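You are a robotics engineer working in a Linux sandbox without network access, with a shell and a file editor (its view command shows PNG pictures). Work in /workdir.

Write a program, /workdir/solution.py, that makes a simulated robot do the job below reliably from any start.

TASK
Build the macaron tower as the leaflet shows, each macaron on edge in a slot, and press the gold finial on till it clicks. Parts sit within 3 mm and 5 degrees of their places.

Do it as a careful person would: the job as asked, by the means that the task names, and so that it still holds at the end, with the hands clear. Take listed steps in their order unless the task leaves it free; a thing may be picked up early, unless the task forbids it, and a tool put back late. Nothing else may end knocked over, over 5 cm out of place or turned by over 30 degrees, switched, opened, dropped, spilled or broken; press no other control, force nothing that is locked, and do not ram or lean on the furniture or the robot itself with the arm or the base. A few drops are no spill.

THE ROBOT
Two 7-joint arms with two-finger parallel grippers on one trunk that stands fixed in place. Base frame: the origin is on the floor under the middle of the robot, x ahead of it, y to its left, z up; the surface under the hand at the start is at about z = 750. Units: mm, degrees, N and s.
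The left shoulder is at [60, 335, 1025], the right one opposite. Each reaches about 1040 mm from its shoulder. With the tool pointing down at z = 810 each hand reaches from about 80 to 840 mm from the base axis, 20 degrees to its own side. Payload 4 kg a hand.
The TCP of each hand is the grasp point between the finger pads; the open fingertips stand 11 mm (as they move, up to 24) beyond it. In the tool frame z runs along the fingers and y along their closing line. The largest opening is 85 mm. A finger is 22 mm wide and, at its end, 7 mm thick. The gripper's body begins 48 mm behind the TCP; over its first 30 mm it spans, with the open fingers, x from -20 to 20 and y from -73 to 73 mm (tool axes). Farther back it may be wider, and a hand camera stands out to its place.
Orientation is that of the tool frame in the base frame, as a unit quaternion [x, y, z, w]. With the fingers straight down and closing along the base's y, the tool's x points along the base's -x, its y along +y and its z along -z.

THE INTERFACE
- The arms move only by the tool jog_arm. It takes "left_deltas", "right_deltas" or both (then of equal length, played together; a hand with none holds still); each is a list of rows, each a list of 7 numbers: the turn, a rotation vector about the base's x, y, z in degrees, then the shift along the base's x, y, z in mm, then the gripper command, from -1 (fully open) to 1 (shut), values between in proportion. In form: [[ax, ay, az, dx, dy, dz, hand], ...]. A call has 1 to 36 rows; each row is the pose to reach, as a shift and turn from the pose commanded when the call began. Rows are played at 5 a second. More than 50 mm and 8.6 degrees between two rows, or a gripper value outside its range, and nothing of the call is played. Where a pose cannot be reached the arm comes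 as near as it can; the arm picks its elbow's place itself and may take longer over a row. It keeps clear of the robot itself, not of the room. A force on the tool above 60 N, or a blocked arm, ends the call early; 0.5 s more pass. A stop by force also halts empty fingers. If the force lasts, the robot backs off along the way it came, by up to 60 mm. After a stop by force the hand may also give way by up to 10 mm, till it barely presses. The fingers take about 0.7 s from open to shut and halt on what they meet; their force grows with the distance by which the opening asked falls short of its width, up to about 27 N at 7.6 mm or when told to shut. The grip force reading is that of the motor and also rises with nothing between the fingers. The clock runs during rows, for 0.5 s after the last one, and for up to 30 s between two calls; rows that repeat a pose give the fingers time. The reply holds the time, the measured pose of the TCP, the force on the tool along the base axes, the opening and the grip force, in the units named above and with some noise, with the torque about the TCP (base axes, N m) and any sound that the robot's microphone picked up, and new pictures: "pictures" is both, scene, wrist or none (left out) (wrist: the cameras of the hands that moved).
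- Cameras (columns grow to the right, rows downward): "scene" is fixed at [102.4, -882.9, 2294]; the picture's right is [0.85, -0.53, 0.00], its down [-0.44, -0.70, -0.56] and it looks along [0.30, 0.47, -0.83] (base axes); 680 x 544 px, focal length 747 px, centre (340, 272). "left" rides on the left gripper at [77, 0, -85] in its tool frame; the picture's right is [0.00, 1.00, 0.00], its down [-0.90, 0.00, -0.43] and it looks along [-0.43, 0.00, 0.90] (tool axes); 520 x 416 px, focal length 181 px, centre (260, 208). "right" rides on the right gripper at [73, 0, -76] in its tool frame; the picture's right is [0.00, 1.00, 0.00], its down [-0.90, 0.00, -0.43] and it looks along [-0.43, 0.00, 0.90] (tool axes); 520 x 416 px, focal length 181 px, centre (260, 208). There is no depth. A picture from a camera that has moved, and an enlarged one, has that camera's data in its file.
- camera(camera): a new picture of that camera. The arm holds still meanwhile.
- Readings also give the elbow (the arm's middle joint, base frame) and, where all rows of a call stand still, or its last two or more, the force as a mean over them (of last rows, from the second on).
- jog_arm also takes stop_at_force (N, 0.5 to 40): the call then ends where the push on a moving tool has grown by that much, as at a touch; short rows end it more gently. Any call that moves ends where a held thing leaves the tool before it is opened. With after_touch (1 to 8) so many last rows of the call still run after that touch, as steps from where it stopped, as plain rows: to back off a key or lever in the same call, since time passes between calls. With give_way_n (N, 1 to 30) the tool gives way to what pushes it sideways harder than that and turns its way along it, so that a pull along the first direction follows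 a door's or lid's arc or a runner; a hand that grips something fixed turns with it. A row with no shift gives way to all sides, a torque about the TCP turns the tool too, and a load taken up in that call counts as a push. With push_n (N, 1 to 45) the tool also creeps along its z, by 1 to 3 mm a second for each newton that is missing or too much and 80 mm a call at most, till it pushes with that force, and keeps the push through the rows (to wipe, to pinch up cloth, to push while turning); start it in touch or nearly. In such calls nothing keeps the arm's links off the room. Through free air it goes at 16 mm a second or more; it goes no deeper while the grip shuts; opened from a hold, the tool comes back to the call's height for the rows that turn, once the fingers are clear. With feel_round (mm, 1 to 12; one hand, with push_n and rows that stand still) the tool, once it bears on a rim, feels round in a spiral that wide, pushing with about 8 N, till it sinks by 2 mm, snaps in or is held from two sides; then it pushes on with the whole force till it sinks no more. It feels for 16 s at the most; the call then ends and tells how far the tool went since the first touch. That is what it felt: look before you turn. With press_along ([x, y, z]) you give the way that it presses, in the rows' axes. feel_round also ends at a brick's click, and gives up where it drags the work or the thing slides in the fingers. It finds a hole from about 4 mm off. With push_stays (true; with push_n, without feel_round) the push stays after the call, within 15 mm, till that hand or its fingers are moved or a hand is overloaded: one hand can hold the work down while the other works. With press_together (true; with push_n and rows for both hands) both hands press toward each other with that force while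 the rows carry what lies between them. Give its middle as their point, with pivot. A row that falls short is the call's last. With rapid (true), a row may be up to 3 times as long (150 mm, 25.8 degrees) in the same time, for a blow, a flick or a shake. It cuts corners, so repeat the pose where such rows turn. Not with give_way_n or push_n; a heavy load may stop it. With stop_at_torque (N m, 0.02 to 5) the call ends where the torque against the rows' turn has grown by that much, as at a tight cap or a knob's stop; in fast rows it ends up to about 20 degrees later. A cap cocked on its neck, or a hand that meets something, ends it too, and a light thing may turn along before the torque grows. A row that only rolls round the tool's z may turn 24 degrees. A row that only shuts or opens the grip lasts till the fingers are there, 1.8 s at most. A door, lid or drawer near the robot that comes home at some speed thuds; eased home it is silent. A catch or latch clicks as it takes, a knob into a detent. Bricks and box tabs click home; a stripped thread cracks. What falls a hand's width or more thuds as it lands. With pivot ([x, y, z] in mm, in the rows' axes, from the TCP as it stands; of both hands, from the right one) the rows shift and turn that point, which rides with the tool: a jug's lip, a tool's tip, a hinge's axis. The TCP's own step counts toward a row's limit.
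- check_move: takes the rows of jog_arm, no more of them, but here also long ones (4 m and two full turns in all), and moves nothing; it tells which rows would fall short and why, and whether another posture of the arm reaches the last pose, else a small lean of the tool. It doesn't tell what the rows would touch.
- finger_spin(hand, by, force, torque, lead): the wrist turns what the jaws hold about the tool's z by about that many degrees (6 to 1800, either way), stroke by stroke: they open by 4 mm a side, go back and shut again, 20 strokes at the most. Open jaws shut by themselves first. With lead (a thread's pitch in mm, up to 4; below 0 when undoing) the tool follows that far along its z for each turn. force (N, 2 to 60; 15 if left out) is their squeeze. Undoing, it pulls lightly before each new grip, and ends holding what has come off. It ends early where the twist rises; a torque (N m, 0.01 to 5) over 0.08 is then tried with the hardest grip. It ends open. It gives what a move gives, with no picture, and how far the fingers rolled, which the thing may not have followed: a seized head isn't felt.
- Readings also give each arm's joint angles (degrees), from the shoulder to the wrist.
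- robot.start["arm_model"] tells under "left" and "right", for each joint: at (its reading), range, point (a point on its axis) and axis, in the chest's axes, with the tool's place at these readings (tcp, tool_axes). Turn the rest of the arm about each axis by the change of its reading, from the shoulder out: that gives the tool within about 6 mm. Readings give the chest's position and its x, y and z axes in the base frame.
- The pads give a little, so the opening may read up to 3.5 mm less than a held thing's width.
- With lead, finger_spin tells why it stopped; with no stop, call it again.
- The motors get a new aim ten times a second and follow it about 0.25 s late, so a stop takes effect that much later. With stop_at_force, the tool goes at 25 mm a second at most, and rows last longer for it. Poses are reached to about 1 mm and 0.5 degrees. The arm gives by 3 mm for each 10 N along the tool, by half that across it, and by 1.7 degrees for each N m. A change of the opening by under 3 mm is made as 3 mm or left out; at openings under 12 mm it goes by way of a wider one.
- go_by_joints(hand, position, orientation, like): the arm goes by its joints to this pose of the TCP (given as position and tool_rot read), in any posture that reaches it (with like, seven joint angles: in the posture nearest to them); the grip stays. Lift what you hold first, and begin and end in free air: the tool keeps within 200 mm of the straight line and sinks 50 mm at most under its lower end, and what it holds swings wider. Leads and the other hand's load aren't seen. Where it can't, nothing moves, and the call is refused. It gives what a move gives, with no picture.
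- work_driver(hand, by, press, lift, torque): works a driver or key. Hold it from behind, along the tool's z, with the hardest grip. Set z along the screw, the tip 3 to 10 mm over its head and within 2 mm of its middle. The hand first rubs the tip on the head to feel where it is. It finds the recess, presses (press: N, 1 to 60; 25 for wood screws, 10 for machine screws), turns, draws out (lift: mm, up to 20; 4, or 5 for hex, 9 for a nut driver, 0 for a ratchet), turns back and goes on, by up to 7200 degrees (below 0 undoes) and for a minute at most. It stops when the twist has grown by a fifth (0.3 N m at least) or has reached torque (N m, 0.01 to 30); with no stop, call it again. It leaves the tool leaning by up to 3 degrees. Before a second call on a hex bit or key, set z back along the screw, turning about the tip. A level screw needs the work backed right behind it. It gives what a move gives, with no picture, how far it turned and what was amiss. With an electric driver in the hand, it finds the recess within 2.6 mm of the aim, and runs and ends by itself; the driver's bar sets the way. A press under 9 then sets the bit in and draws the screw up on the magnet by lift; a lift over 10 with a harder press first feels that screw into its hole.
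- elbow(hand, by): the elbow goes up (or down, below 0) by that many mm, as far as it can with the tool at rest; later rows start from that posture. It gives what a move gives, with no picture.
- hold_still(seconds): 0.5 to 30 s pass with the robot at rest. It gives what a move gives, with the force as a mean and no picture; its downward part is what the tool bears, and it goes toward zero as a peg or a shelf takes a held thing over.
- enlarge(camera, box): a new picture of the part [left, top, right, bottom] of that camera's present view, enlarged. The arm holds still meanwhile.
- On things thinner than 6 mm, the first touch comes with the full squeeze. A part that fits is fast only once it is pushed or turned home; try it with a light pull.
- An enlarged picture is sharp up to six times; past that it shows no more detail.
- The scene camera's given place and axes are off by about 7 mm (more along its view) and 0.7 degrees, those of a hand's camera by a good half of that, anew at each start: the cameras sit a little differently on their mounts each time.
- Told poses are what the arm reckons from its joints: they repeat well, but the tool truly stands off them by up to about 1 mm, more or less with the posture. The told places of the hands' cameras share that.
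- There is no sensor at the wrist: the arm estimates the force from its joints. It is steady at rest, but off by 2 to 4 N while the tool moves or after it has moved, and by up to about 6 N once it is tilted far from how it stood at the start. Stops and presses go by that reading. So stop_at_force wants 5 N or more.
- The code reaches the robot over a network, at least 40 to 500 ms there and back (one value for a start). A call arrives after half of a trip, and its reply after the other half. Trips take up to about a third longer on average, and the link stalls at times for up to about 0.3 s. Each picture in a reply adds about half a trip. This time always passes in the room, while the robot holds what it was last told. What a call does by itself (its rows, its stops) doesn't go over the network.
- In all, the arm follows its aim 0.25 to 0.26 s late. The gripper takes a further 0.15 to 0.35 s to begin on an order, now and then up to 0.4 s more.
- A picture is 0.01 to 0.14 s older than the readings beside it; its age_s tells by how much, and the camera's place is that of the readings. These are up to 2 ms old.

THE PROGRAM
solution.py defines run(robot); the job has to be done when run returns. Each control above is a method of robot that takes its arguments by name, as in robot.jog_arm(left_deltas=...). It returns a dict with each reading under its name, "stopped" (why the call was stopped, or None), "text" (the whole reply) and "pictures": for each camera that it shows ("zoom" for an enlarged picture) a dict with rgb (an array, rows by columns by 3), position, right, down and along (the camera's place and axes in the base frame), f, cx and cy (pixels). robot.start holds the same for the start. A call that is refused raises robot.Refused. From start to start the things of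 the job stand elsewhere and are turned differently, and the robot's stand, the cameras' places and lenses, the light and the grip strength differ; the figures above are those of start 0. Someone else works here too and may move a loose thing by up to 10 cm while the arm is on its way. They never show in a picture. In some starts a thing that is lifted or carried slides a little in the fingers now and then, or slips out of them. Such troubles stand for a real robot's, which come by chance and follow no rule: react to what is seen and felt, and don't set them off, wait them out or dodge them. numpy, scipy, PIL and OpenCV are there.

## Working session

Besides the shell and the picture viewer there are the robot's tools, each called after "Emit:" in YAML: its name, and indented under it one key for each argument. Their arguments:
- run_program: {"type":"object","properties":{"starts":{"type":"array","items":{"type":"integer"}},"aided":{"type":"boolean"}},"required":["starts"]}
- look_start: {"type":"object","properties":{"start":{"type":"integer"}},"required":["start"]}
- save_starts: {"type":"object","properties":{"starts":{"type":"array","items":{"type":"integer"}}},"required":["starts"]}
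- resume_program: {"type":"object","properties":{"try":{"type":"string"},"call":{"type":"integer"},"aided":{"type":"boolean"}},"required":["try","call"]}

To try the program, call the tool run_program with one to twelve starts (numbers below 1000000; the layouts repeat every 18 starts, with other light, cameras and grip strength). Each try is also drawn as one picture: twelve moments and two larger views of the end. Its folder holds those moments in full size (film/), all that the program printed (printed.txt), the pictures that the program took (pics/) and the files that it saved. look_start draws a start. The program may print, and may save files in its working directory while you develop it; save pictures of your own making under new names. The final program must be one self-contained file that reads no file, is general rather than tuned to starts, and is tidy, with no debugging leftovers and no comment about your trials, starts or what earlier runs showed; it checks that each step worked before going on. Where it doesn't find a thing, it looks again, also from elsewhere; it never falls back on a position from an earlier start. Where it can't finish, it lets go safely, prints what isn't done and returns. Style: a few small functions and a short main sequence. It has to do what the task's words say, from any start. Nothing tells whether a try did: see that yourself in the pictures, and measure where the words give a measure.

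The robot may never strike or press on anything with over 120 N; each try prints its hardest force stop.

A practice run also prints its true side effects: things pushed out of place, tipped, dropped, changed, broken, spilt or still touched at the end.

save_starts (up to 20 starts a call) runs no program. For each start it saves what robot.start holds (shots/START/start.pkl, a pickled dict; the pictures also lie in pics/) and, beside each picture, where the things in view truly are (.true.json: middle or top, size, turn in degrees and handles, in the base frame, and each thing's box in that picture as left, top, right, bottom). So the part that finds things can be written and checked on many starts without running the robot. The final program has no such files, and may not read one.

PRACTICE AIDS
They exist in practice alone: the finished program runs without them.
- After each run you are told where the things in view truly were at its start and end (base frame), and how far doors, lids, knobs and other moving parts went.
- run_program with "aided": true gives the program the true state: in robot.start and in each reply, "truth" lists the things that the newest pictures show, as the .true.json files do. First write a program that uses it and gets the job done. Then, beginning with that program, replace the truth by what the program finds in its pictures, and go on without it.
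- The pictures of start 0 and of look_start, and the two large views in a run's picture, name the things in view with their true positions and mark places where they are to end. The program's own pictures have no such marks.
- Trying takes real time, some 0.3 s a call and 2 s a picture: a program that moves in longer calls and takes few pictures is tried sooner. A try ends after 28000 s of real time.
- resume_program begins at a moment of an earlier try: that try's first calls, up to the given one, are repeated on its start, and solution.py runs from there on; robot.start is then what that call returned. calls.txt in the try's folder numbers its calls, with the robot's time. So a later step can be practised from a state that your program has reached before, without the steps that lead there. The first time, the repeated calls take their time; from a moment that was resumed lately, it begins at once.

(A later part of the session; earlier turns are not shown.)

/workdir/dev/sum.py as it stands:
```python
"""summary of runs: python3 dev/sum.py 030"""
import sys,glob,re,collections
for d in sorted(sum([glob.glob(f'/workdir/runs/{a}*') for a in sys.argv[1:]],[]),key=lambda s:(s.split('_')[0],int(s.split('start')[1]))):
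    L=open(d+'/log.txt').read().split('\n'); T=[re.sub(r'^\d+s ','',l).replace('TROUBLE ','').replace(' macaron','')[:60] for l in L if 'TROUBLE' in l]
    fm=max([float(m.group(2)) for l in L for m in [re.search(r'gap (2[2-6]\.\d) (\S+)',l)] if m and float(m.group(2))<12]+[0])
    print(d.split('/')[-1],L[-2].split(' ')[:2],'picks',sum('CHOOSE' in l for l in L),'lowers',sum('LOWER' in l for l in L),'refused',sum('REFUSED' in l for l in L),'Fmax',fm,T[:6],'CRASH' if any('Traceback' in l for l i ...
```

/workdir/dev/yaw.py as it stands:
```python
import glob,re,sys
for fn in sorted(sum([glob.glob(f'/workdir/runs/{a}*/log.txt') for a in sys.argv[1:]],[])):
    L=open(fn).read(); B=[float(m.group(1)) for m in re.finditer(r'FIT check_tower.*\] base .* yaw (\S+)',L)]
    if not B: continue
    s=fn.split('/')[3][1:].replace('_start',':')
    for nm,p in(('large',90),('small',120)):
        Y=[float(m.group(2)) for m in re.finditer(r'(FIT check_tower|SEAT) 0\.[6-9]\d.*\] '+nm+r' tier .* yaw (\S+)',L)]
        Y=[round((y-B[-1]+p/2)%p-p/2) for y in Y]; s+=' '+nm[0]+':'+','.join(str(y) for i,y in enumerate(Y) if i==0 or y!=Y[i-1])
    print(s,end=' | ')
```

Emit:
run_program:
  starts: [74,76,77,78,79,80,81,82,83,84,85,86]
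  aided: true

```text
start 74: the program ran to its end; ended at 782 s after 706 calls; force stops 0; side effects: none; picture: runs/038_start74/film.png
truly, at the start (base frame, mm): tower base middle [690.0, 49.0, 773.0], turned -176.0 degrees; tower column middle [523.0, 388.0, 776.0], turned 75.0 degrees; large tier middle [833.0, 389.0, 768.0], turned 18.0 degrees; tower column middle [402.0, -264.0, 776.0], turned -7.0 degrees; small tier middle [854.0, -261.0, 768.0], turned 154.0 degrees; purple macaron middle [553.0, 318.0, 780.0], turned 0.0 degrees; purple macaron middle [557.0, -190.0, 780.0], turned -33.0 degrees; purple macaron middle [627.0, 202.0, 780.0], turned 0.0 degrees; purple macaron middle [650.0, -181.0, 780.0], turned -33.0 degrees; purple macaron middle [553.0, 202.0, 780.0], turned 0.0 degrees; teal macaron middle [619.0, -229.0, 780.0], turned -33.0 degrees; teal macaron middle [553.0, 260.0, 780.0], turned 0.0 degrees; teal macaron middle [627.0, 318.0, 780.0], turned 0.0 degrees; teal macaron middle [525.0, -238.0, 780.0], turned -33.0 degrees; white macaron middle [588.0, -141.0, 780.0], turned -33.0 degrees; white macaron middle [627.0, 260.0, 780.0], turned 0.0 degrees
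truly, at the end (base frame, mm): tower base middle [690.0, 49.0, 773.0], turned -176.0 degrees; large tier middle [691.0, 49.0, 842.0], turned -14.0 degrees; small tier middle [691.0, 49.0, 906.0], turned 138.0 degrees; purple macaron middle [624.0, 66.0, 784.0], turned -14.0 degrees; purple macaron middle [653.0, -9.0, 784.0], turned 58.0 degrees; purple macaron middle [734.0, -4.0, 784.0], turned -50.0 degrees; teal macaron middle [639.0, 62.0, 848.0], turned -15.0 degrees; teal macaron middle [743.0, 37.0, 848.0], turned -15.0 degrees; teal macaron middle [678.0, -2.0, 848.0], turned 75.0 degrees; white macaron middle [653.0, 57.0, 912.0], turned -12.0 degrees; white macaron middle [703.0, 12.0, 912.0], turned -73.0 degrees; white macaron middle [717.0, 78.0, 912.0], turned 48.0 degrees; tower finial middle [691.0, 49.0, 941.0], turned -102.0 degrees; macaron rack middle [590.0, 260.0, 763.0], turned -90.0 degrees; macaron rack middle [588.0, -210.0, 763.0], turned -122.0 degrees
The tower is built.

start 76: the program ran to its end; ended at 936 s after 783 calls; force stops 0; side effects: none; picture: runs/038_start76/film.png
truly, at the start (base frame, mm): tower base middle [574.0, -3.0, 773.0], turned -100.0 degrees; tower column middle [739.0, 282.0, 776.0], turned -176.0 degrees; large tier middle [815.0, 93.0, 768.0], turned -79.0 degrees; tower column middle [676.0, -419.0, 776.0], turned 96.0 degrees; small tier middle [798.0, -327.0, 768.0], turned -75.0 degrees; purple macaron middle [594.0, 298.0, 780.0], turned -7.0 degrees; purple macaron middle [566.0, -221.0, 780.0], turned -2.0 degrees; purple macaron middle [653.0, 174.0, 780.0], turned -7.0 degrees; purple macaron middle [642.0, -165.0, 780.0], turned -2.0 degrees; purple macaron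 middle [580.0, 183.0, 780.0], turned -7.0 degrees; teal macaron middle [640.0, -223.0, 780.0], turned -2.0 degrees; teal macaron middle [587.0, 241.0, 780.0], turned -7.0 degrees; teal macaron middle [668.0, 289.0, 780.0], turned -7.0 degrees; teal macaron middle [564.0, -278.0, 780.0], turned -2.0 degrees; white macaron middle [568.0, -163.0, 780.0], turned -2.0 degrees; white macaron middle [660.0, 231.0, 780.0], turned -7.0 degrees
truly, at the end (base frame, mm): tower base middle [574.0, -3.0, 773.0], turned -100.0 degrees; tower column middle [575.0, -4.0, 874.0], turned 139.0 degrees; large tier middle [575.0, -4.0, 842.0], turned -101.0 degrees; small tier middle [575.0, -3.0, 906.0], turned 19.0 degrees; purple macaron middle [565.0, 66.0, 784.0], turned -83.0 degrees; purple macaron middle [541.0, -66.0, 784.0], turned 62.0 degrees; purple macaron middle [639.0, 27.0, 784.0], turned 25.0 degrees; purple macaron middle [622.0, -54.0, 784.0], turned -46.0 degrees; purple macaron middle [504.0, 10.0, 784.0], turned -10.0 degrees; teal macaron middle [565.0, -58.0, 848.0], turned 79.0 degrees; teal macaron middle [586.0, 50.0, 848.0], turned -101.0 degrees; teal macaron middle [521.0, 7.0, 848.0], turned -11.0 degrees; teal macaron middle [629.0, -15.0, 848.0], turned -11.0 degrees; white macaron middle [603.0, 28.0, 912.0], turned 49.0 degrees; white macaron middle [589.0, -42.0, 912.0], turned -71.0 degrees; white macaron middle [536.0, 5.0, 912.0], turned -10.0 degrees
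The tower is built.

start 77: the program ran to its end; ended at 822 s after 720 calls; force stops 0; side effects: none; picture: runs/038_start77/film.png
truly, at the start (base frame, mm): tower base middle [649.0, 0.0, 773.0], turned -86.0 degrees; tower column middle [478.0, 115.0, 776.0], turned 92.0 degrees; large tier middle [807.0, 357.0, 768.0], turned 156.0 degrees; tower column middle [727.0, -179.0, 776.0], turned -166.0 degrees; small tier middle [774.0, -359.0, 768.0], turned 1.0 degrees; purple macaron middle [569.0, 290.0, 780.0], turned -10.0 degrees; purple macaron middle [464.0, -243.0, 780.0], turned 18.0 degrees; purple macaron middle [621.0, 163.0, 780.0], turned -10.0 degrees; purple macaron middle [516.0, -165.0, 780.0], turned 18.0 degrees; purple macaron middle [548.0, 176.0, 780.0], turned -10.0 degrees; teal macaron middle [534.0, -221.0, 780.0], turned 18.0 degrees; teal macaron middle [558.0, 233.0, 780.0], turned -10.0 degrees; teal macaron middle [642.0, 277.0, 780.0], turned -10.0 degrees; teal macaron middle [481.0, -298.0, 780.0], turned 18.0 degrees; white macaron middle [446.0, -188.0, 780.0], turned 18.0 degrees; white macaron middle [631.0, 220.0, 780.0], turned -10.0 degrees
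truly, at the end (base frame, mm): tower base middle [649.0, 0.0, 773.0], turned -86.0 degrees; large tier middle [649.0, -1.0, 842.0], turned 94.0 degrees; small tier middle [650.0, -1.0, 906.0], turned 34.0 degrees; purple macaron middle [579.0, -4.0, 784.0], turned 4.0 degrees; purple macaron middle [632.0, -66.0, 784.0], turned 76.0 degrees; purple macaron middle [707.0, -37.0, 784.0], turned -32.0 degrees; teal macaron middle [595.0, -5.0, 848.0], turned 5.0 degrees; teal macaron middle [653.0, -53.0, 848.0], turned 93.0 degrees; white macaron middle [667.0, 34.0, 912.0], turned 64.0 degrees; white macaron middle [673.0, -35.0, 912.0], turned -56.0 degrees; white macaron middle [611.0, -3.0, 912.0], turned 4.0 degrees; tower finial middle [650.0, -1.0, 941.0], turned -91.0 degrees; macaron rack middle [499.0, -232.0, 763.0], turned -72.0 degrees; macaron rack middle [595.0, 227.0, 763.0], turned -100.0 degrees
The tower is built.

start 78: the program ran to its end; ended at 909 s after 809 calls; force stops 0; side effects: none; picture: runs/038_start78/film.png
truly, at the start (base frame, mm): tower base middle [654.0, 44.0, 773.0], turned -91.0 degrees; tower column middle [480.0, 49.0, 776.0], turned -98.0 degrees; large tier middle [778.0, 384.0, 768.0], turned 99.0 degrees; tower column middle [386.0, -331.0, 776.0], turned -59.0 degrees; small tier middle [740.0, -155.0, 768.0], turned -94.0 degrees; purple macaron middle [480.0, 328.0, 780.0], turned -18.0 degrees; purple macaron middle [499.0, -172.0, 780.0], turned -4.0 degrees; purple macaron middle [514.0, 195.0, 780.0], turned -18.0 degrees; purple macaron middle [577.0, -119.0, 780.0], turned -4.0 degrees; purple macaron middle [444.0, 218.0, 780.0], turned -18.0 degrees; teal macaron middle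 [573.0, -177.0, 780.0], turned -4.0 degrees; teal macaron middle [462.0, 273.0, 780.0], turned -18.0 degrees; teal macaron middle [550.0, 305.0, 780.0], turned -18.0 degrees; teal macaron middle [495.0, -230.0, 780.0], turned -4.0 degrees; white macaron middle [503.0, -114.0, 780.0], turned -4.0 degrees; white macaron middle [532.0, 250.0, 780.0], turned -18.0 degrees
truly, at the end (base frame, mm): tower base middle [654.0, 44.0, 773.0], turned -91.0 degrees; large tier middle [655.0, 44.0, 842.0], turned 90.0 degrees; small tier middle [656.0, 44.0, 906.0], turned -88.0 degrees; purple macaron middle [584.0, 45.0, 784.0], turned -1.0 degrees; purple macaron middle [632.0, -21.0, 784.0], turned 71.0 degrees; purple macaron middle [709.0, 2.0, 784.0], turned -37.0 degrees; teal macaron middle [655.0, -11.0, 848.0], turned 90.0 degrees; teal macaron middle [602.0, 43.0, 848.0], turned 0.0 degrees; white macaron middle [617.0, 42.0, 912.0], turned 2.0 degrees; white macaron middle [676.0, 11.0, 912.0], turned -58.0 degrees; white macaron middle [675.0, 78.0, 912.0], turned 63.0 degrees; tower finial middle [656.0, 44.0, 941.0], turned 1.0 degrees; macaron rack middle [497.0, 262.0, 763.0], turned -108.0 degrees; macaron rack middle [536.0, -174.0, 763.0], turned -94.0 degrees
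The tower is built.

start 79: the program ran to its end; ended at 846 s after 783 calls; force stops 0; side effects: none; picture: runs/038_start79/film.png
truly, at the start (base frame, mm): tower base middle [612.0, -49.0, 773.0], turned -89.0 degrees; tower column middle [528.0, 335.0, 776.0], turned -113.0 degrees; large tier middle [801.0, 275.0, 768.0], turned -24.0 degrees; tower column middle [698.0, -550.0, 776.0], turned 13.0 degrees; small tier middle [828.0, -391.0, 768.0], turned -135.0 degrees; purple macaron middle [532.0, 230.0, 780.0], turned -10.0 degrees; purple macaron middle [452.0, -297.0, 780.0], turned 34.0 degrees; purple macaron middle [584.0, 103.0, 780.0], turned -10.0 degrees; purple macaron middle [480.0, -208.0, 780.0], turned 34.0 degrees; purple macaron middle [512.0, 116.0, 780.0], turned -10.0 degrees; teal macaron middle [513.0, -256.0, 780.0], turned 34.0 degrees; teal macaron middle [522.0, 173.0, 780.0], turned -10.0 degrees; teal macaron middle [605.0, 217.0, 780.0], turned -10.0 degrees; teal macaron middle [484.0, -345.0, 780.0], turned 34.0 degrees; white macaron middle [419.0, -249.0, 780.0], turned 34.0 degrees; white macaron middle [595.0, 160.0, 780.0], turned -10.0 degrees
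truly, at the end (base frame, mm): tower base middle [612.0, -49.0, 773.0], turned -89.0 degrees; large tier middle [613.0, -49.0, 842.0], turned -89.0 degrees; small tier middle [613.0, -49.0, 906.0], turned -90.0 degrees; purple macaron middle [592.0, -115.0, 784.0], turned 73.0 degrees; purple macaron middle [668.0, -88.0, 784.0], turned -35.0 degrees; purple macaron middle [543.0, -50.0, 784.0], turned 2.0 degrees; teal macaron middle [560.0, -50.0, 848.0], turned 1.0 degrees; teal macaron middle [615.0, -103.0, 848.0], turned 92.0 degrees; white macaron middle [633.0, -15.0, 912.0], turned 60.0 degrees; white macaron middle [634.0, -84.0, 912.0], turned -60.0 degrees; white macaron middle [574.0, -49.0, 912.0], turned 1.0 degrees; tower finial middle [613.0, -49.0, 941.0], turned -81.0 degrees; macaron rack middle [482.0, -277.0, 763.0], turned -56.0 degrees; macaron rack middle [558.0, 167.0, 763.0], turned -100.0 degrees
The tower is built.

start 80: the program ran to its end; ended at 860 s after 712 calls; force stops 0; side effects: none; picture: runs/038_start80/film.png
truly, at the start (base frame, mm): tower base middle [701.0, 37.0, 773.0], turned 82.0 degrees; tower column middle [410.0, 263.0, 776.0], turned -82.0 degrees; large tier middle [586.0, 476.0, 768.0], turned 12.0 degrees; tower column middle [592.0, -204.0, 776.0], turned -41.0 degrees; small tier middle [884.0, -275.0, 768.0], turned 98.0 degrees; purple macaron middle [536.0, 310.0, 780.0], turned 13.0 degrees; purple macaron middle [453.0, -69.0, 780.0], turned 9.0 degrees; purple macaron middle [635.0, 214.0, 780.0], turned 13.0 degrees; purple macaron middle [517.0, 0.0, 780.0], turned 9.0 degrees; purple macaron middle [563.0, 197.0, 780.0], turned 13.0 degrees; teal macaron middle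 [526.0, -58.0, 780.0], turned 9.0 degrees; teal macaron middle [550.0, 254.0, 780.0], turned 13.0 degrees; teal macaron middle [608.0, 327.0, 780.0], turned 13.0 degrees; teal macaron middle [462.0, -127.0, 780.0], turned 9.0 degrees; white macaron middle [444.0, -12.0, 780.0], turned 9.0 degrees; white macaron middle [622.0, 271.0, 780.0], turned 13.0 degrees
truly, at the end (base frame, mm): tower base middle [701.0, 37.0, 773.0], turned 82.0 degrees; large tier middle [701.0, 36.0, 842.0], turned -63.0 degrees; small tier middle [701.0, 37.0, 906.0], turned 178.0 degrees; purple macaron middle [652.0, 84.0, 784.0], turned -44.0 degrees; purple macaron middle [640.0, 5.0, 784.0], turned 27.0 degrees; purple macaron middle [712.0, -31.0, 784.0], turned -80.0 degrees; purple macaron middle [732.0, 101.0, 784.0], turned 64.0 degrees; teal macaron middle [749.0, 62.0, 848.0], turned 27.0 degrees; teal macaron middle [676.0, 83.0, 848.0], turned -63.0 degrees; teal macaron middle [725.0, -12.0, 848.0], turned -62.0 degrees; white macaron middle [702.0, 76.0, 912.0], turned 88.0 degrees; white macaron middle [733.0, 16.0, 912.0], turned -32.0 degrees; white macaron middle [666.0, 19.0, 912.0], turned 28.0 degrees; tower finial middle [701.0, 37.0, 941.0], turned 95.0 degrees
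The tower is built.

start 81: the program ran to its end; ended at 1091 s after 793 calls; force stops 0; side effects: none; picture: runs/038_start81/film.png
truly, at the start (base frame, mm): tower base middle [595.0, -15.0, 773.0], turned 88.0 degrees; tower column middle [687.0, 387.0, 776.0], turned -25.0 degrees; large tier middle [865.0, 342.0, 768.0], turned -82.0 degrees; tower column middle [489.0, -381.0, 776.0], turned 93.0 degrees; small tier middle [769.0, -319.0, 768.0], turned 5.0 degrees; purple macaron middle [572.0, 286.0, 780.0], turned 4.0 degrees; purple macaron middle [527.0, -257.0, 780.0], turned -5.0 degrees; purple macaron middle [653.0, 175.0, 780.0], turned 4.0 degrees; purple macaron middle [606.0, -207.0, 780.0], turned -5.0 degrees; purple macaron middle [579.0, 170.0, 780.0], turned 4.0 degrees; teal macaron middle [601.0, -264.0, 780.0], turned -5.0 degrees; teal macaron middle [576.0, 228.0, 780.0], turned 4.0 degrees; teal macaron middle [646.0, 291.0, 780.0], turned 4.0 degrees; teal macaron middle [522.0, -315.0, 780.0], turned -5.0 degrees; white macaron middle [533.0, -200.0, 780.0], turned -5.0 degrees; white macaron middle [649.0, 233.0, 780.0], turned 4.0 degrees
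truly, at the end (base frame, mm): tower base middle [595.0, -15.0, 773.0], turned 88.0 degrees; large tier middle [595.0, -15.0, 842.0], turned -145.0 degrees; small tier middle [595.0, -15.0, 906.0], turned 65.0 degrees; purple macaron middle [620.0, 50.0, 784.0], turned -111.0 degrees; purple macaron middle [615.0, -83.0, 784.0], turned 106.0 degrees; purple macaron middle [540.0, 28.0, 784.0], turned -39.0 degrees; purple macaron middle [536.0, -54.0, 784.0], turned 34.0 degrees; purple macaron middle [664.0, -18.0, 784.0], turned -2.0 degrees; teal macaron middle [550.0, -47.0, 848.0], turned 35.0 degrees; teal macaron middle [564.0, 28.0, 848.0], turned -54.0 degrees; teal macaron middle [624.0, -59.0, 848.0], turned -55.0 degrees; teal macaron middle [638.0, 15.0, 848.0], turned 35.0 degrees; white macaron middle [632.0, -32.0, 912.0], turned -25.0 degrees; white macaron middle [592.0, 24.0, 912.0], turned -85.0 degrees; white macaron middle [563.0, -37.0, 912.0], turned 35.0 degrees; tower finial middle [595.0, -15.0, 941.0], turned 164.0 degrees
The tower is built.

start 82: the program ran to its end; ended at 939 s after 834 calls; force stops 0; side effects: none; picture: runs/038_start82/film.png
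truly, at the start (base frame, mm): tower base middle [722.0, 45.0, 773.0], turned -94.0 degrees; tower column middle [639.0, 414.0, 776.0], turned 11.0 degrees; large tier middle [834.0, 386.0, 768.0], turned -86.0 degrees; tower column middle [592.0, -365.0, 776.0], turned -100.0 degrees; small tier middle [850.0, -330.0, 768.0], turned -143.0 degrees; purple macaron middle [554.0, 308.0, 780.0], turned 15.0 degrees; purple macaron middle [554.0, -213.0, 780.0], turned -3.0 degrees; purple macaron middle [655.0, 215.0, 780.0], turned 15.0 degrees; purple macaron middle [630.0, -159.0, 780.0], turned -3.0 degrees; purple macaron middle [584.0, 196.0, 780.0], turned 15.0 degrees; teal macaron middle [628.0, -217.0, 780.0], turned -3.0 degrees; teal macaron middle [569.0, 252.0, 780.0], turned 15.0 degrees; teal macaron middle [625.0, 327.0, 780.0], turned 15.0 degrees; teal macaron middle [551.0, -271.0, 780.0], turned -3.0 degrees; white macaron middle [556.0, -155.0, 780.0], turned -3.0 degrees; white macaron middle [640.0, 271.0, 780.0], turned 15.0 degrees
truly, at the end (base frame, mm): tower base middle [722.0, 45.0, 773.0], turned -94.0 degrees; large tier middle [722.0, 45.0, 842.0], turned -94.0 degrees; small tier middle [723.0, 46.0, 906.0], turned -92.0 degrees; purple macaron middle [705.0, 112.0, 784.0], turned -76.0 degrees; purple macaron middle [781.0, 83.0, 784.0], turned 37.0 degrees; purple macaron middle [653.0, 50.0, 784.0], turned -2.0 degrees; purple macaron middle [695.0, -21.0, 784.0], turned 68.0 degrees; purple macaron middle [775.0, 1.0, 784.0], turned -39.0 degrees; teal macaron middle [718.0, -9.0, 848.0], turned 86.0 degrees; teal macaron middle [727.0, 100.0, 848.0], turned -94.0 degrees; teal macaron middle [777.0, 40.0, 848.0], turned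 -3.0 degrees; teal macaron middle [667.0, 49.0, 848.0], turned -4.0 degrees; white macaron middle [744.0, 80.0, 912.0], turned 58.0 degrees; white macaron middle [741.0, 12.0, 912.0], turned -63.0 degrees; white macaron middle [681.0, 47.0, 912.0], turned -2.0 degrees; tower finial middle [723.0, 46.0, 941.0], turned 129.0 degrees
The tower is built.

start 83: the program ran to its end; ended at 869 s after 796 calls; force stops 0; side effects: none; picture: runs/038_start83/film.png
truly, at the start (base frame, mm): tower base middle [696.0, 36.0, 773.0], turned -92.0 degrees; tower column middle [815.0, 423.0, 776.0], turned -82.0 degrees; large tier middle [857.0, 292.0, 768.0], turned -89.0 degrees; tower column middle [666.0, -437.0, 776.0], turned 85.0 degrees; small tier middle [867.0, -319.0, 768.0], turned 2.0 degrees; purple macaron middle [644.0, 343.0, 780.0], turned -10.0 degrees; purple macaron middle [653.0, -180.0, 780.0], turned 0.0 degrees; purple macaron middle [697.0, 216.0, 780.0], turned -10.0 degrees; purple macaron middle [727.0, -122.0, 780.0], turned 0.0 degrees; purple macaron middle [624.0, 229.0, 780.0], turned -10.0 degrees; teal macaron middle [727.0, -180.0, 780.0], turned 0.0 degrees; teal macaron middle [634.0, 286.0, 780.0], turned -10.0 degrees; teal macaron middle [717.0, 331.0, 780.0], turned -10.0 degrees; teal macaron middle [653.0, -238.0, 780.0], turned 0.0 degrees; white macaron middle [653.0, -122.0, 780.0], turned 0.0 degrees; white macaron middle [707.0, 273.0, 780.0], turned -10.0 degrees
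truly, at the end (base frame, mm): tower base middle [696.0, 36.0, 773.0], turned -92.0 degrees; large tier middle [697.0, 37.0, 842.0], turned -92.0 degrees; small tier middle [698.0, 37.0, 906.0], turned 30.0 degrees; purple macaron middle [627.0, 39.0, 784.0], turned -2.0 degrees; purple macaron middle [672.0, -28.0, 784.0], turned 70.0 degrees; purple macaron middle [751.0, -7.0, 784.0], turned -39.0 degrees; purple macaron middle [754.0, 75.0, 784.0], turned 34.0 degrees; purple macaron middle [677.0, 102.0, 784.0], turned -74.0 degrees; teal macaron middle [694.0, -16.0, 848.0], turned 88.0 degrees; teal macaron middle [752.0, 36.0, 848.0], turned -2.0 degrees; teal macaron middle [698.0, 92.0, 848.0], turned -92.0 degrees; teal macaron middle [644.0, 38.0, 848.0], turned -2.0 degrees; white macaron middle [656.0, 37.0, 912.0], turned 0.0 degrees; white macaron middle [717.0, 4.0, 912.0], turned -60.0 degrees; white macaron middle [717.0, 71.0, 912.0], turned 59.0 degrees; tower finial middle [698.0, 37.0, 941.0], turned 18.0 degrees
The tower is built.

start 84: the program ran to its end; ended at 1189 s after 842 calls; force stops 0; side effects: none; picture: runs/038_start84/film.png
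truly, at the start (base frame, mm): tower base middle [662.0, -8.0, 773.0], turned 102.0 degrees; tower column middle [707.0, 394.0, 776.0], turned -32.0 degrees; large tier middle [858.0, 271.0, 768.0], turned -84.0 degrees; tower column middle [599.0, -386.0, 776.0], turned 95.0 degrees; small tier middle [853.0, -297.0, 768.0], turned -86.0 degrees; purple macaron middle [627.0, 272.0, 780.0], turned 2.0 degrees; purple macaron middle [612.0, -234.0, 780.0], turned -1.0 degrees; purple macaron middle [706.0, 160.0, 780.0], turned 2.0 degrees; purple macaron middle [687.0, -177.0, 780.0], turned -1.0 degrees; purple macaron middle [632.0, 156.0, 780.0], turned 2.0 degrees; teal macaron middle [686.0, -235.0, 780.0], turned -1.0 degrees; teal macaron middle [630.0, 214.0, 780.0], turned 2.0 degrees; teal macaron middle [701.0, 275.0, 780.0], turned 2.0 degrees; teal macaron middle [612.0, -292.0, 780.0], turned -1.0 degrees; white macaron middle [613.0, -176.0, 780.0], turned -1.0 degrees; white macaron middle [703.0, 218.0, 780.0], turned 2.0 degrees
truly, at the end (base frame, mm): tower base middle [662.0, -8.0, 773.0], turned 102.0 degrees; large tier middle [663.0, -8.0, 842.0], turned -113.0 degrees; small tier middle [663.0, -8.0, 906.0], turned -113.0 degrees; purple macaron middle [697.0, -67.0, 784.0], turned -60.0 degrees; purple macaron middle [616.0, -60.0, 784.0], turned 49.0 degrees; purple macaron middle [597.0, 19.0, 784.0], turned -23.0 degrees; teal macaron middle [711.0, -30.0, 848.0], turned -23.0 degrees; white macaron middle [694.0, 16.0, 912.0], turned 37.0 degrees; white macaron middle [627.0, 7.0, 912.0], turned -22.0 degrees; white macaron middle [669.0, -49.0, 912.0], turned -83.0 degrees; tower finial middle [663.0, -8.0, 941.0], turned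 -90.0 degrees; macaron rack middle [649.0, -234.0, 763.0], turned -91.0 degrees
The tower is built.

start 85: the program ran to its end; ended at 830 s after 743 calls; force stops 0; side effects: none; picture: runs/038_start85/film.png
truly, at the start (base frame, mm): tower base middle [723.0, 44.0, 773.0], turned -94.0 degrees; tower column middle [742.0, 446.0, 776.0], turned -145.0 degrees; large tier middle [769.0, 264.0, 768.0], turned -73.0 degrees; tower column middle [456.0, -285.0, 776.0], turned -122.0 degrees; small tier middle [800.0, -151.0, 768.0], turned 173.0 degrees; purple macaron middle [498.0, 237.0, 780.0], turned -5.0 degrees; purple macaron middle [604.0, -193.0, 780.0], turned 3.0 degrees; purple macaron middle [562.0, 115.0, 780.0], turned -5.0 degrees; purple macaron middle [675.0, -132.0, 780.0], turned 3.0 degrees; purple macaron middle [489.0, 121.0, 780.0], turned -5.0 degrees; teal macaron middle [678.0, -190.0, 780.0], turned 3.0 degrees; teal macaron middle [494.0, 179.0, 780.0], turned -5.0 degrees; teal macaron middle [572.0, 230.0, 780.0], turned -5.0 degrees; teal macaron middle [607.0, -251.0, 780.0], turned 3.0 degrees; white macaron middle [601.0, -136.0, 780.0], turned 3.0 degrees; white macaron middle [567.0, 173.0, 780.0], turned -5.0 degrees
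truly, at the end (base frame, mm): tower base middle [723.0, 44.0, 773.0], turned -94.0 degrees; large tier middle [724.0, 44.0, 842.0], turned -93.0 degrees; small tier middle [725.0, 44.0, 906.0], turned 146.0 degrees; purple macaron middle [777.0, 0.0, 784.0], turned -39.0 degrees; purple macaron middle [706.0, 111.0, 784.0], turned -75.0 degrees; purple macaron middle [784.0, 82.0, 784.0], turned 32.0 degrees; purple macaron middle [655.0, 48.0, 784.0], turned -4.0 degrees; teal macaron middle [669.0, 47.0, 848.0], turned -3.0 degrees; teal macaron middle [727.0, 99.0, 848.0], turned 87.0 degrees; teal macaron middle [722.0, -10.0, 848.0], turned 87.0 degrees; white macaron middle [686.0, 48.0, 912.0], turned -4.0 degrees; white macaron middle [741.0, 9.0, 912.0], turned -64.0 degrees; white macaron middle [748.0, 78.0, 912.0], turned 56.0 degrees; tower finial middle [725.0, 44.0, 941.0], turned 88.0 degrees; macaron rack middle [530.0, 176.0, 763.0], turned -95.0 degrees
The tower is built.

start 86: the program ran to its end; ended at 938 s after 756 calls; force stops 0; side effects: none; picture: runs/038_start86/film.png
truly, at the start (base frame, mm): tower base middle [689.0, 98.0, 773.0], turned -92.0 degrees; tower column middle [466.0, 397.0, 776.0], turned -176.0 degrees; large tier middle [795.0, 369.0, 768.0], turned -93.0 degrees; tower column middle [809.0, -107.0, 776.0], turned 68.0 degrees; small tier middle [859.0, -227.0, 768.0], turned 166.0 degrees; purple macaron middle [550.0, 361.0, 780.0], turned 0.0 degrees; purple macaron middle [545.0, -119.0, 780.0], turned -33.0 degrees; purple macaron middle [623.0, 244.0, 780.0], turned 0.0 degrees; purple macaron middle [639.0, -111.0, 780.0], turned -33.0 degrees; purple macaron middle [549.0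, 245.0, 780.0], turned 0.0 degrees; teal macaron middle [607.0, -159.0, 780.0], turned -33.0 degrees; teal macaron middle [549.0, 303.0, 780.0], turned 0.0 degrees; teal macaron middle [624.0, 360.0, 780.0], turned 0.0 degrees; teal macaron middle [513.0, -167.0, 780.0], turned -33.0 degrees; white macaron middle [577.0, -70.0, 780.0], turned -33.0 degrees; white macaron middle [623.0, 302.0, 780.0], turned 0.0 degrees
truly, at the end (base frame, mm): tower base middle [689.0, 98.0, 773.0], turned -92.0 degrees; large tier middle [689.0, 99.0, 842.0], turned -91.0 degrees; small tier middle [690.0, 99.0, 906.0], turned 149.0 degrees; purple macaron middle [746.0, 137.0, 784.0], turned 34.0 degrees; purple macaron middle [618.0, 100.0, 784.0], turned -2.0 degrees; purple macaron middle [668.0, 164.0, 784.0], turned -74.0 degrees; teal macaron middle [690.0, 152.0, 848.0], turned -91.0 degrees; teal macaron middle [634.0, 100.0, 848.0], turned -1.0 degrees; white macaron middle [708.0, 65.0, 912.0], turned -61.0 degrees; white macaron middle [651.0, 99.0, 912.0], turned -1.0 degrees; white macaron middle [711.0, 134.0, 912.0], turned 59.0 degrees; tower finial middle [690.0, 99.0, 941.0], turned 119.0 degrees; macaron rack middle [586.0, 302.0, 763.0], turned -90.0 degrees; macaron rack middle [576.0, -139.0, 763.0], turned -123.0 degrees
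The tower is built.
```

```bash
cd /workdir; cp -r src tmp/src_v23; python3 dev/sum.py 038 | cut -c1-260; python3 dev/slides.py 038 | cut -c1-220; python3 dev/yaw.py 038 | cut -c1-600
```

```text
038_start74 ['782s', '#706'] picks 17 lowers 35 refused 0 Fmax 3.6 [] 
038_start76 ['936s', '#783'] picks 19 lowers 38 refused 0 Fmax 2.9 ['#711 the finial slipped out of the fingers'] 
038_start77 ['822s', '#720'] picks 17 lowers 35 refused 0 Fmax 3.2 [] 
038_start78 ['909s', '#809'] picks 19 lowers 38 refused 0 Fmax 3.3 ['#356 the large tier slipped out of the fingers'] 
038_start79 ['846s', '#783'] picks 19 lowers 38 refused 0 Fmax 3.4 ['#332 the fingers missed the large tier'] 
038_start80 ['860s', '#712'] picks 18 lowers 37 refused 0 Fmax 3.8 [] 
038_start81 ['1091s', '#793'] picks 20 lowers 38 refused 0 Fmax 3.5 ['#698 the finial slipped out of the fingers'] 
038_start82 ['939s', '#834'] picks 19 lowers 40 refused 0 Fmax 3.4 ['#367 the fingers missed the large tier'] 
038_start83 ['869s', '#796'] picks 19 lowers 38 refused 3 Fmax 3.6 ['#343 the fingers missed the large tier'] 
038_start84 ['1188s', '#842'] picks 19 lowers 37 refused 0 Fmax 3.3 ['#550 the column is not where it was'] 
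038_start85 ['830s', '#743'] picks 18 lowers 37 refused 0 Fmax 3.5 [] 
038_start86 ['938s', '#756'] picks 19 lowers 39 refused 0 Fmax 3.3 [] 
038_start76 #711 SLIP finial jog z920 p160 t9 dep10.0
038_start78 #356 SLIP large jog z845 p45 t2 dep10.0
038_start81 #143 purp 0.84 [1,0,4,0,0,0] p240 | #216 purp 0.85 [2,0,4,-1,0,-1] p341 | #559 smal 0.80 [-1,0,5,0,1,-1] p550 | #698 SLIP finial jog z914 p140 t5 dep10.0
38:74 l:0 s:1,2,3,2 | 38:76 l:0,-1,0,-1,0 s:0,-1,0 | 38:77 l:0,1,0,1 s:1,0 | 38:78 l:0 s:2 | 38:79 l:0 s:0,-1,-2 | 38:80 l:1,0,1,0,-1 s:0,1 | 38:81 l:1 s:1,0,-1 | 38:82 l:0,-1,0 s:1,2 | 38:83 l:0,1,2 s:1,2,3 | 38:84 l:0,-1,0 s:1,0 | 38:85 l:0,1,0,1 s:0,-1,0,-1,-2,-1 | 38:86 l:0,-1,0 s:0,-1 | 
```

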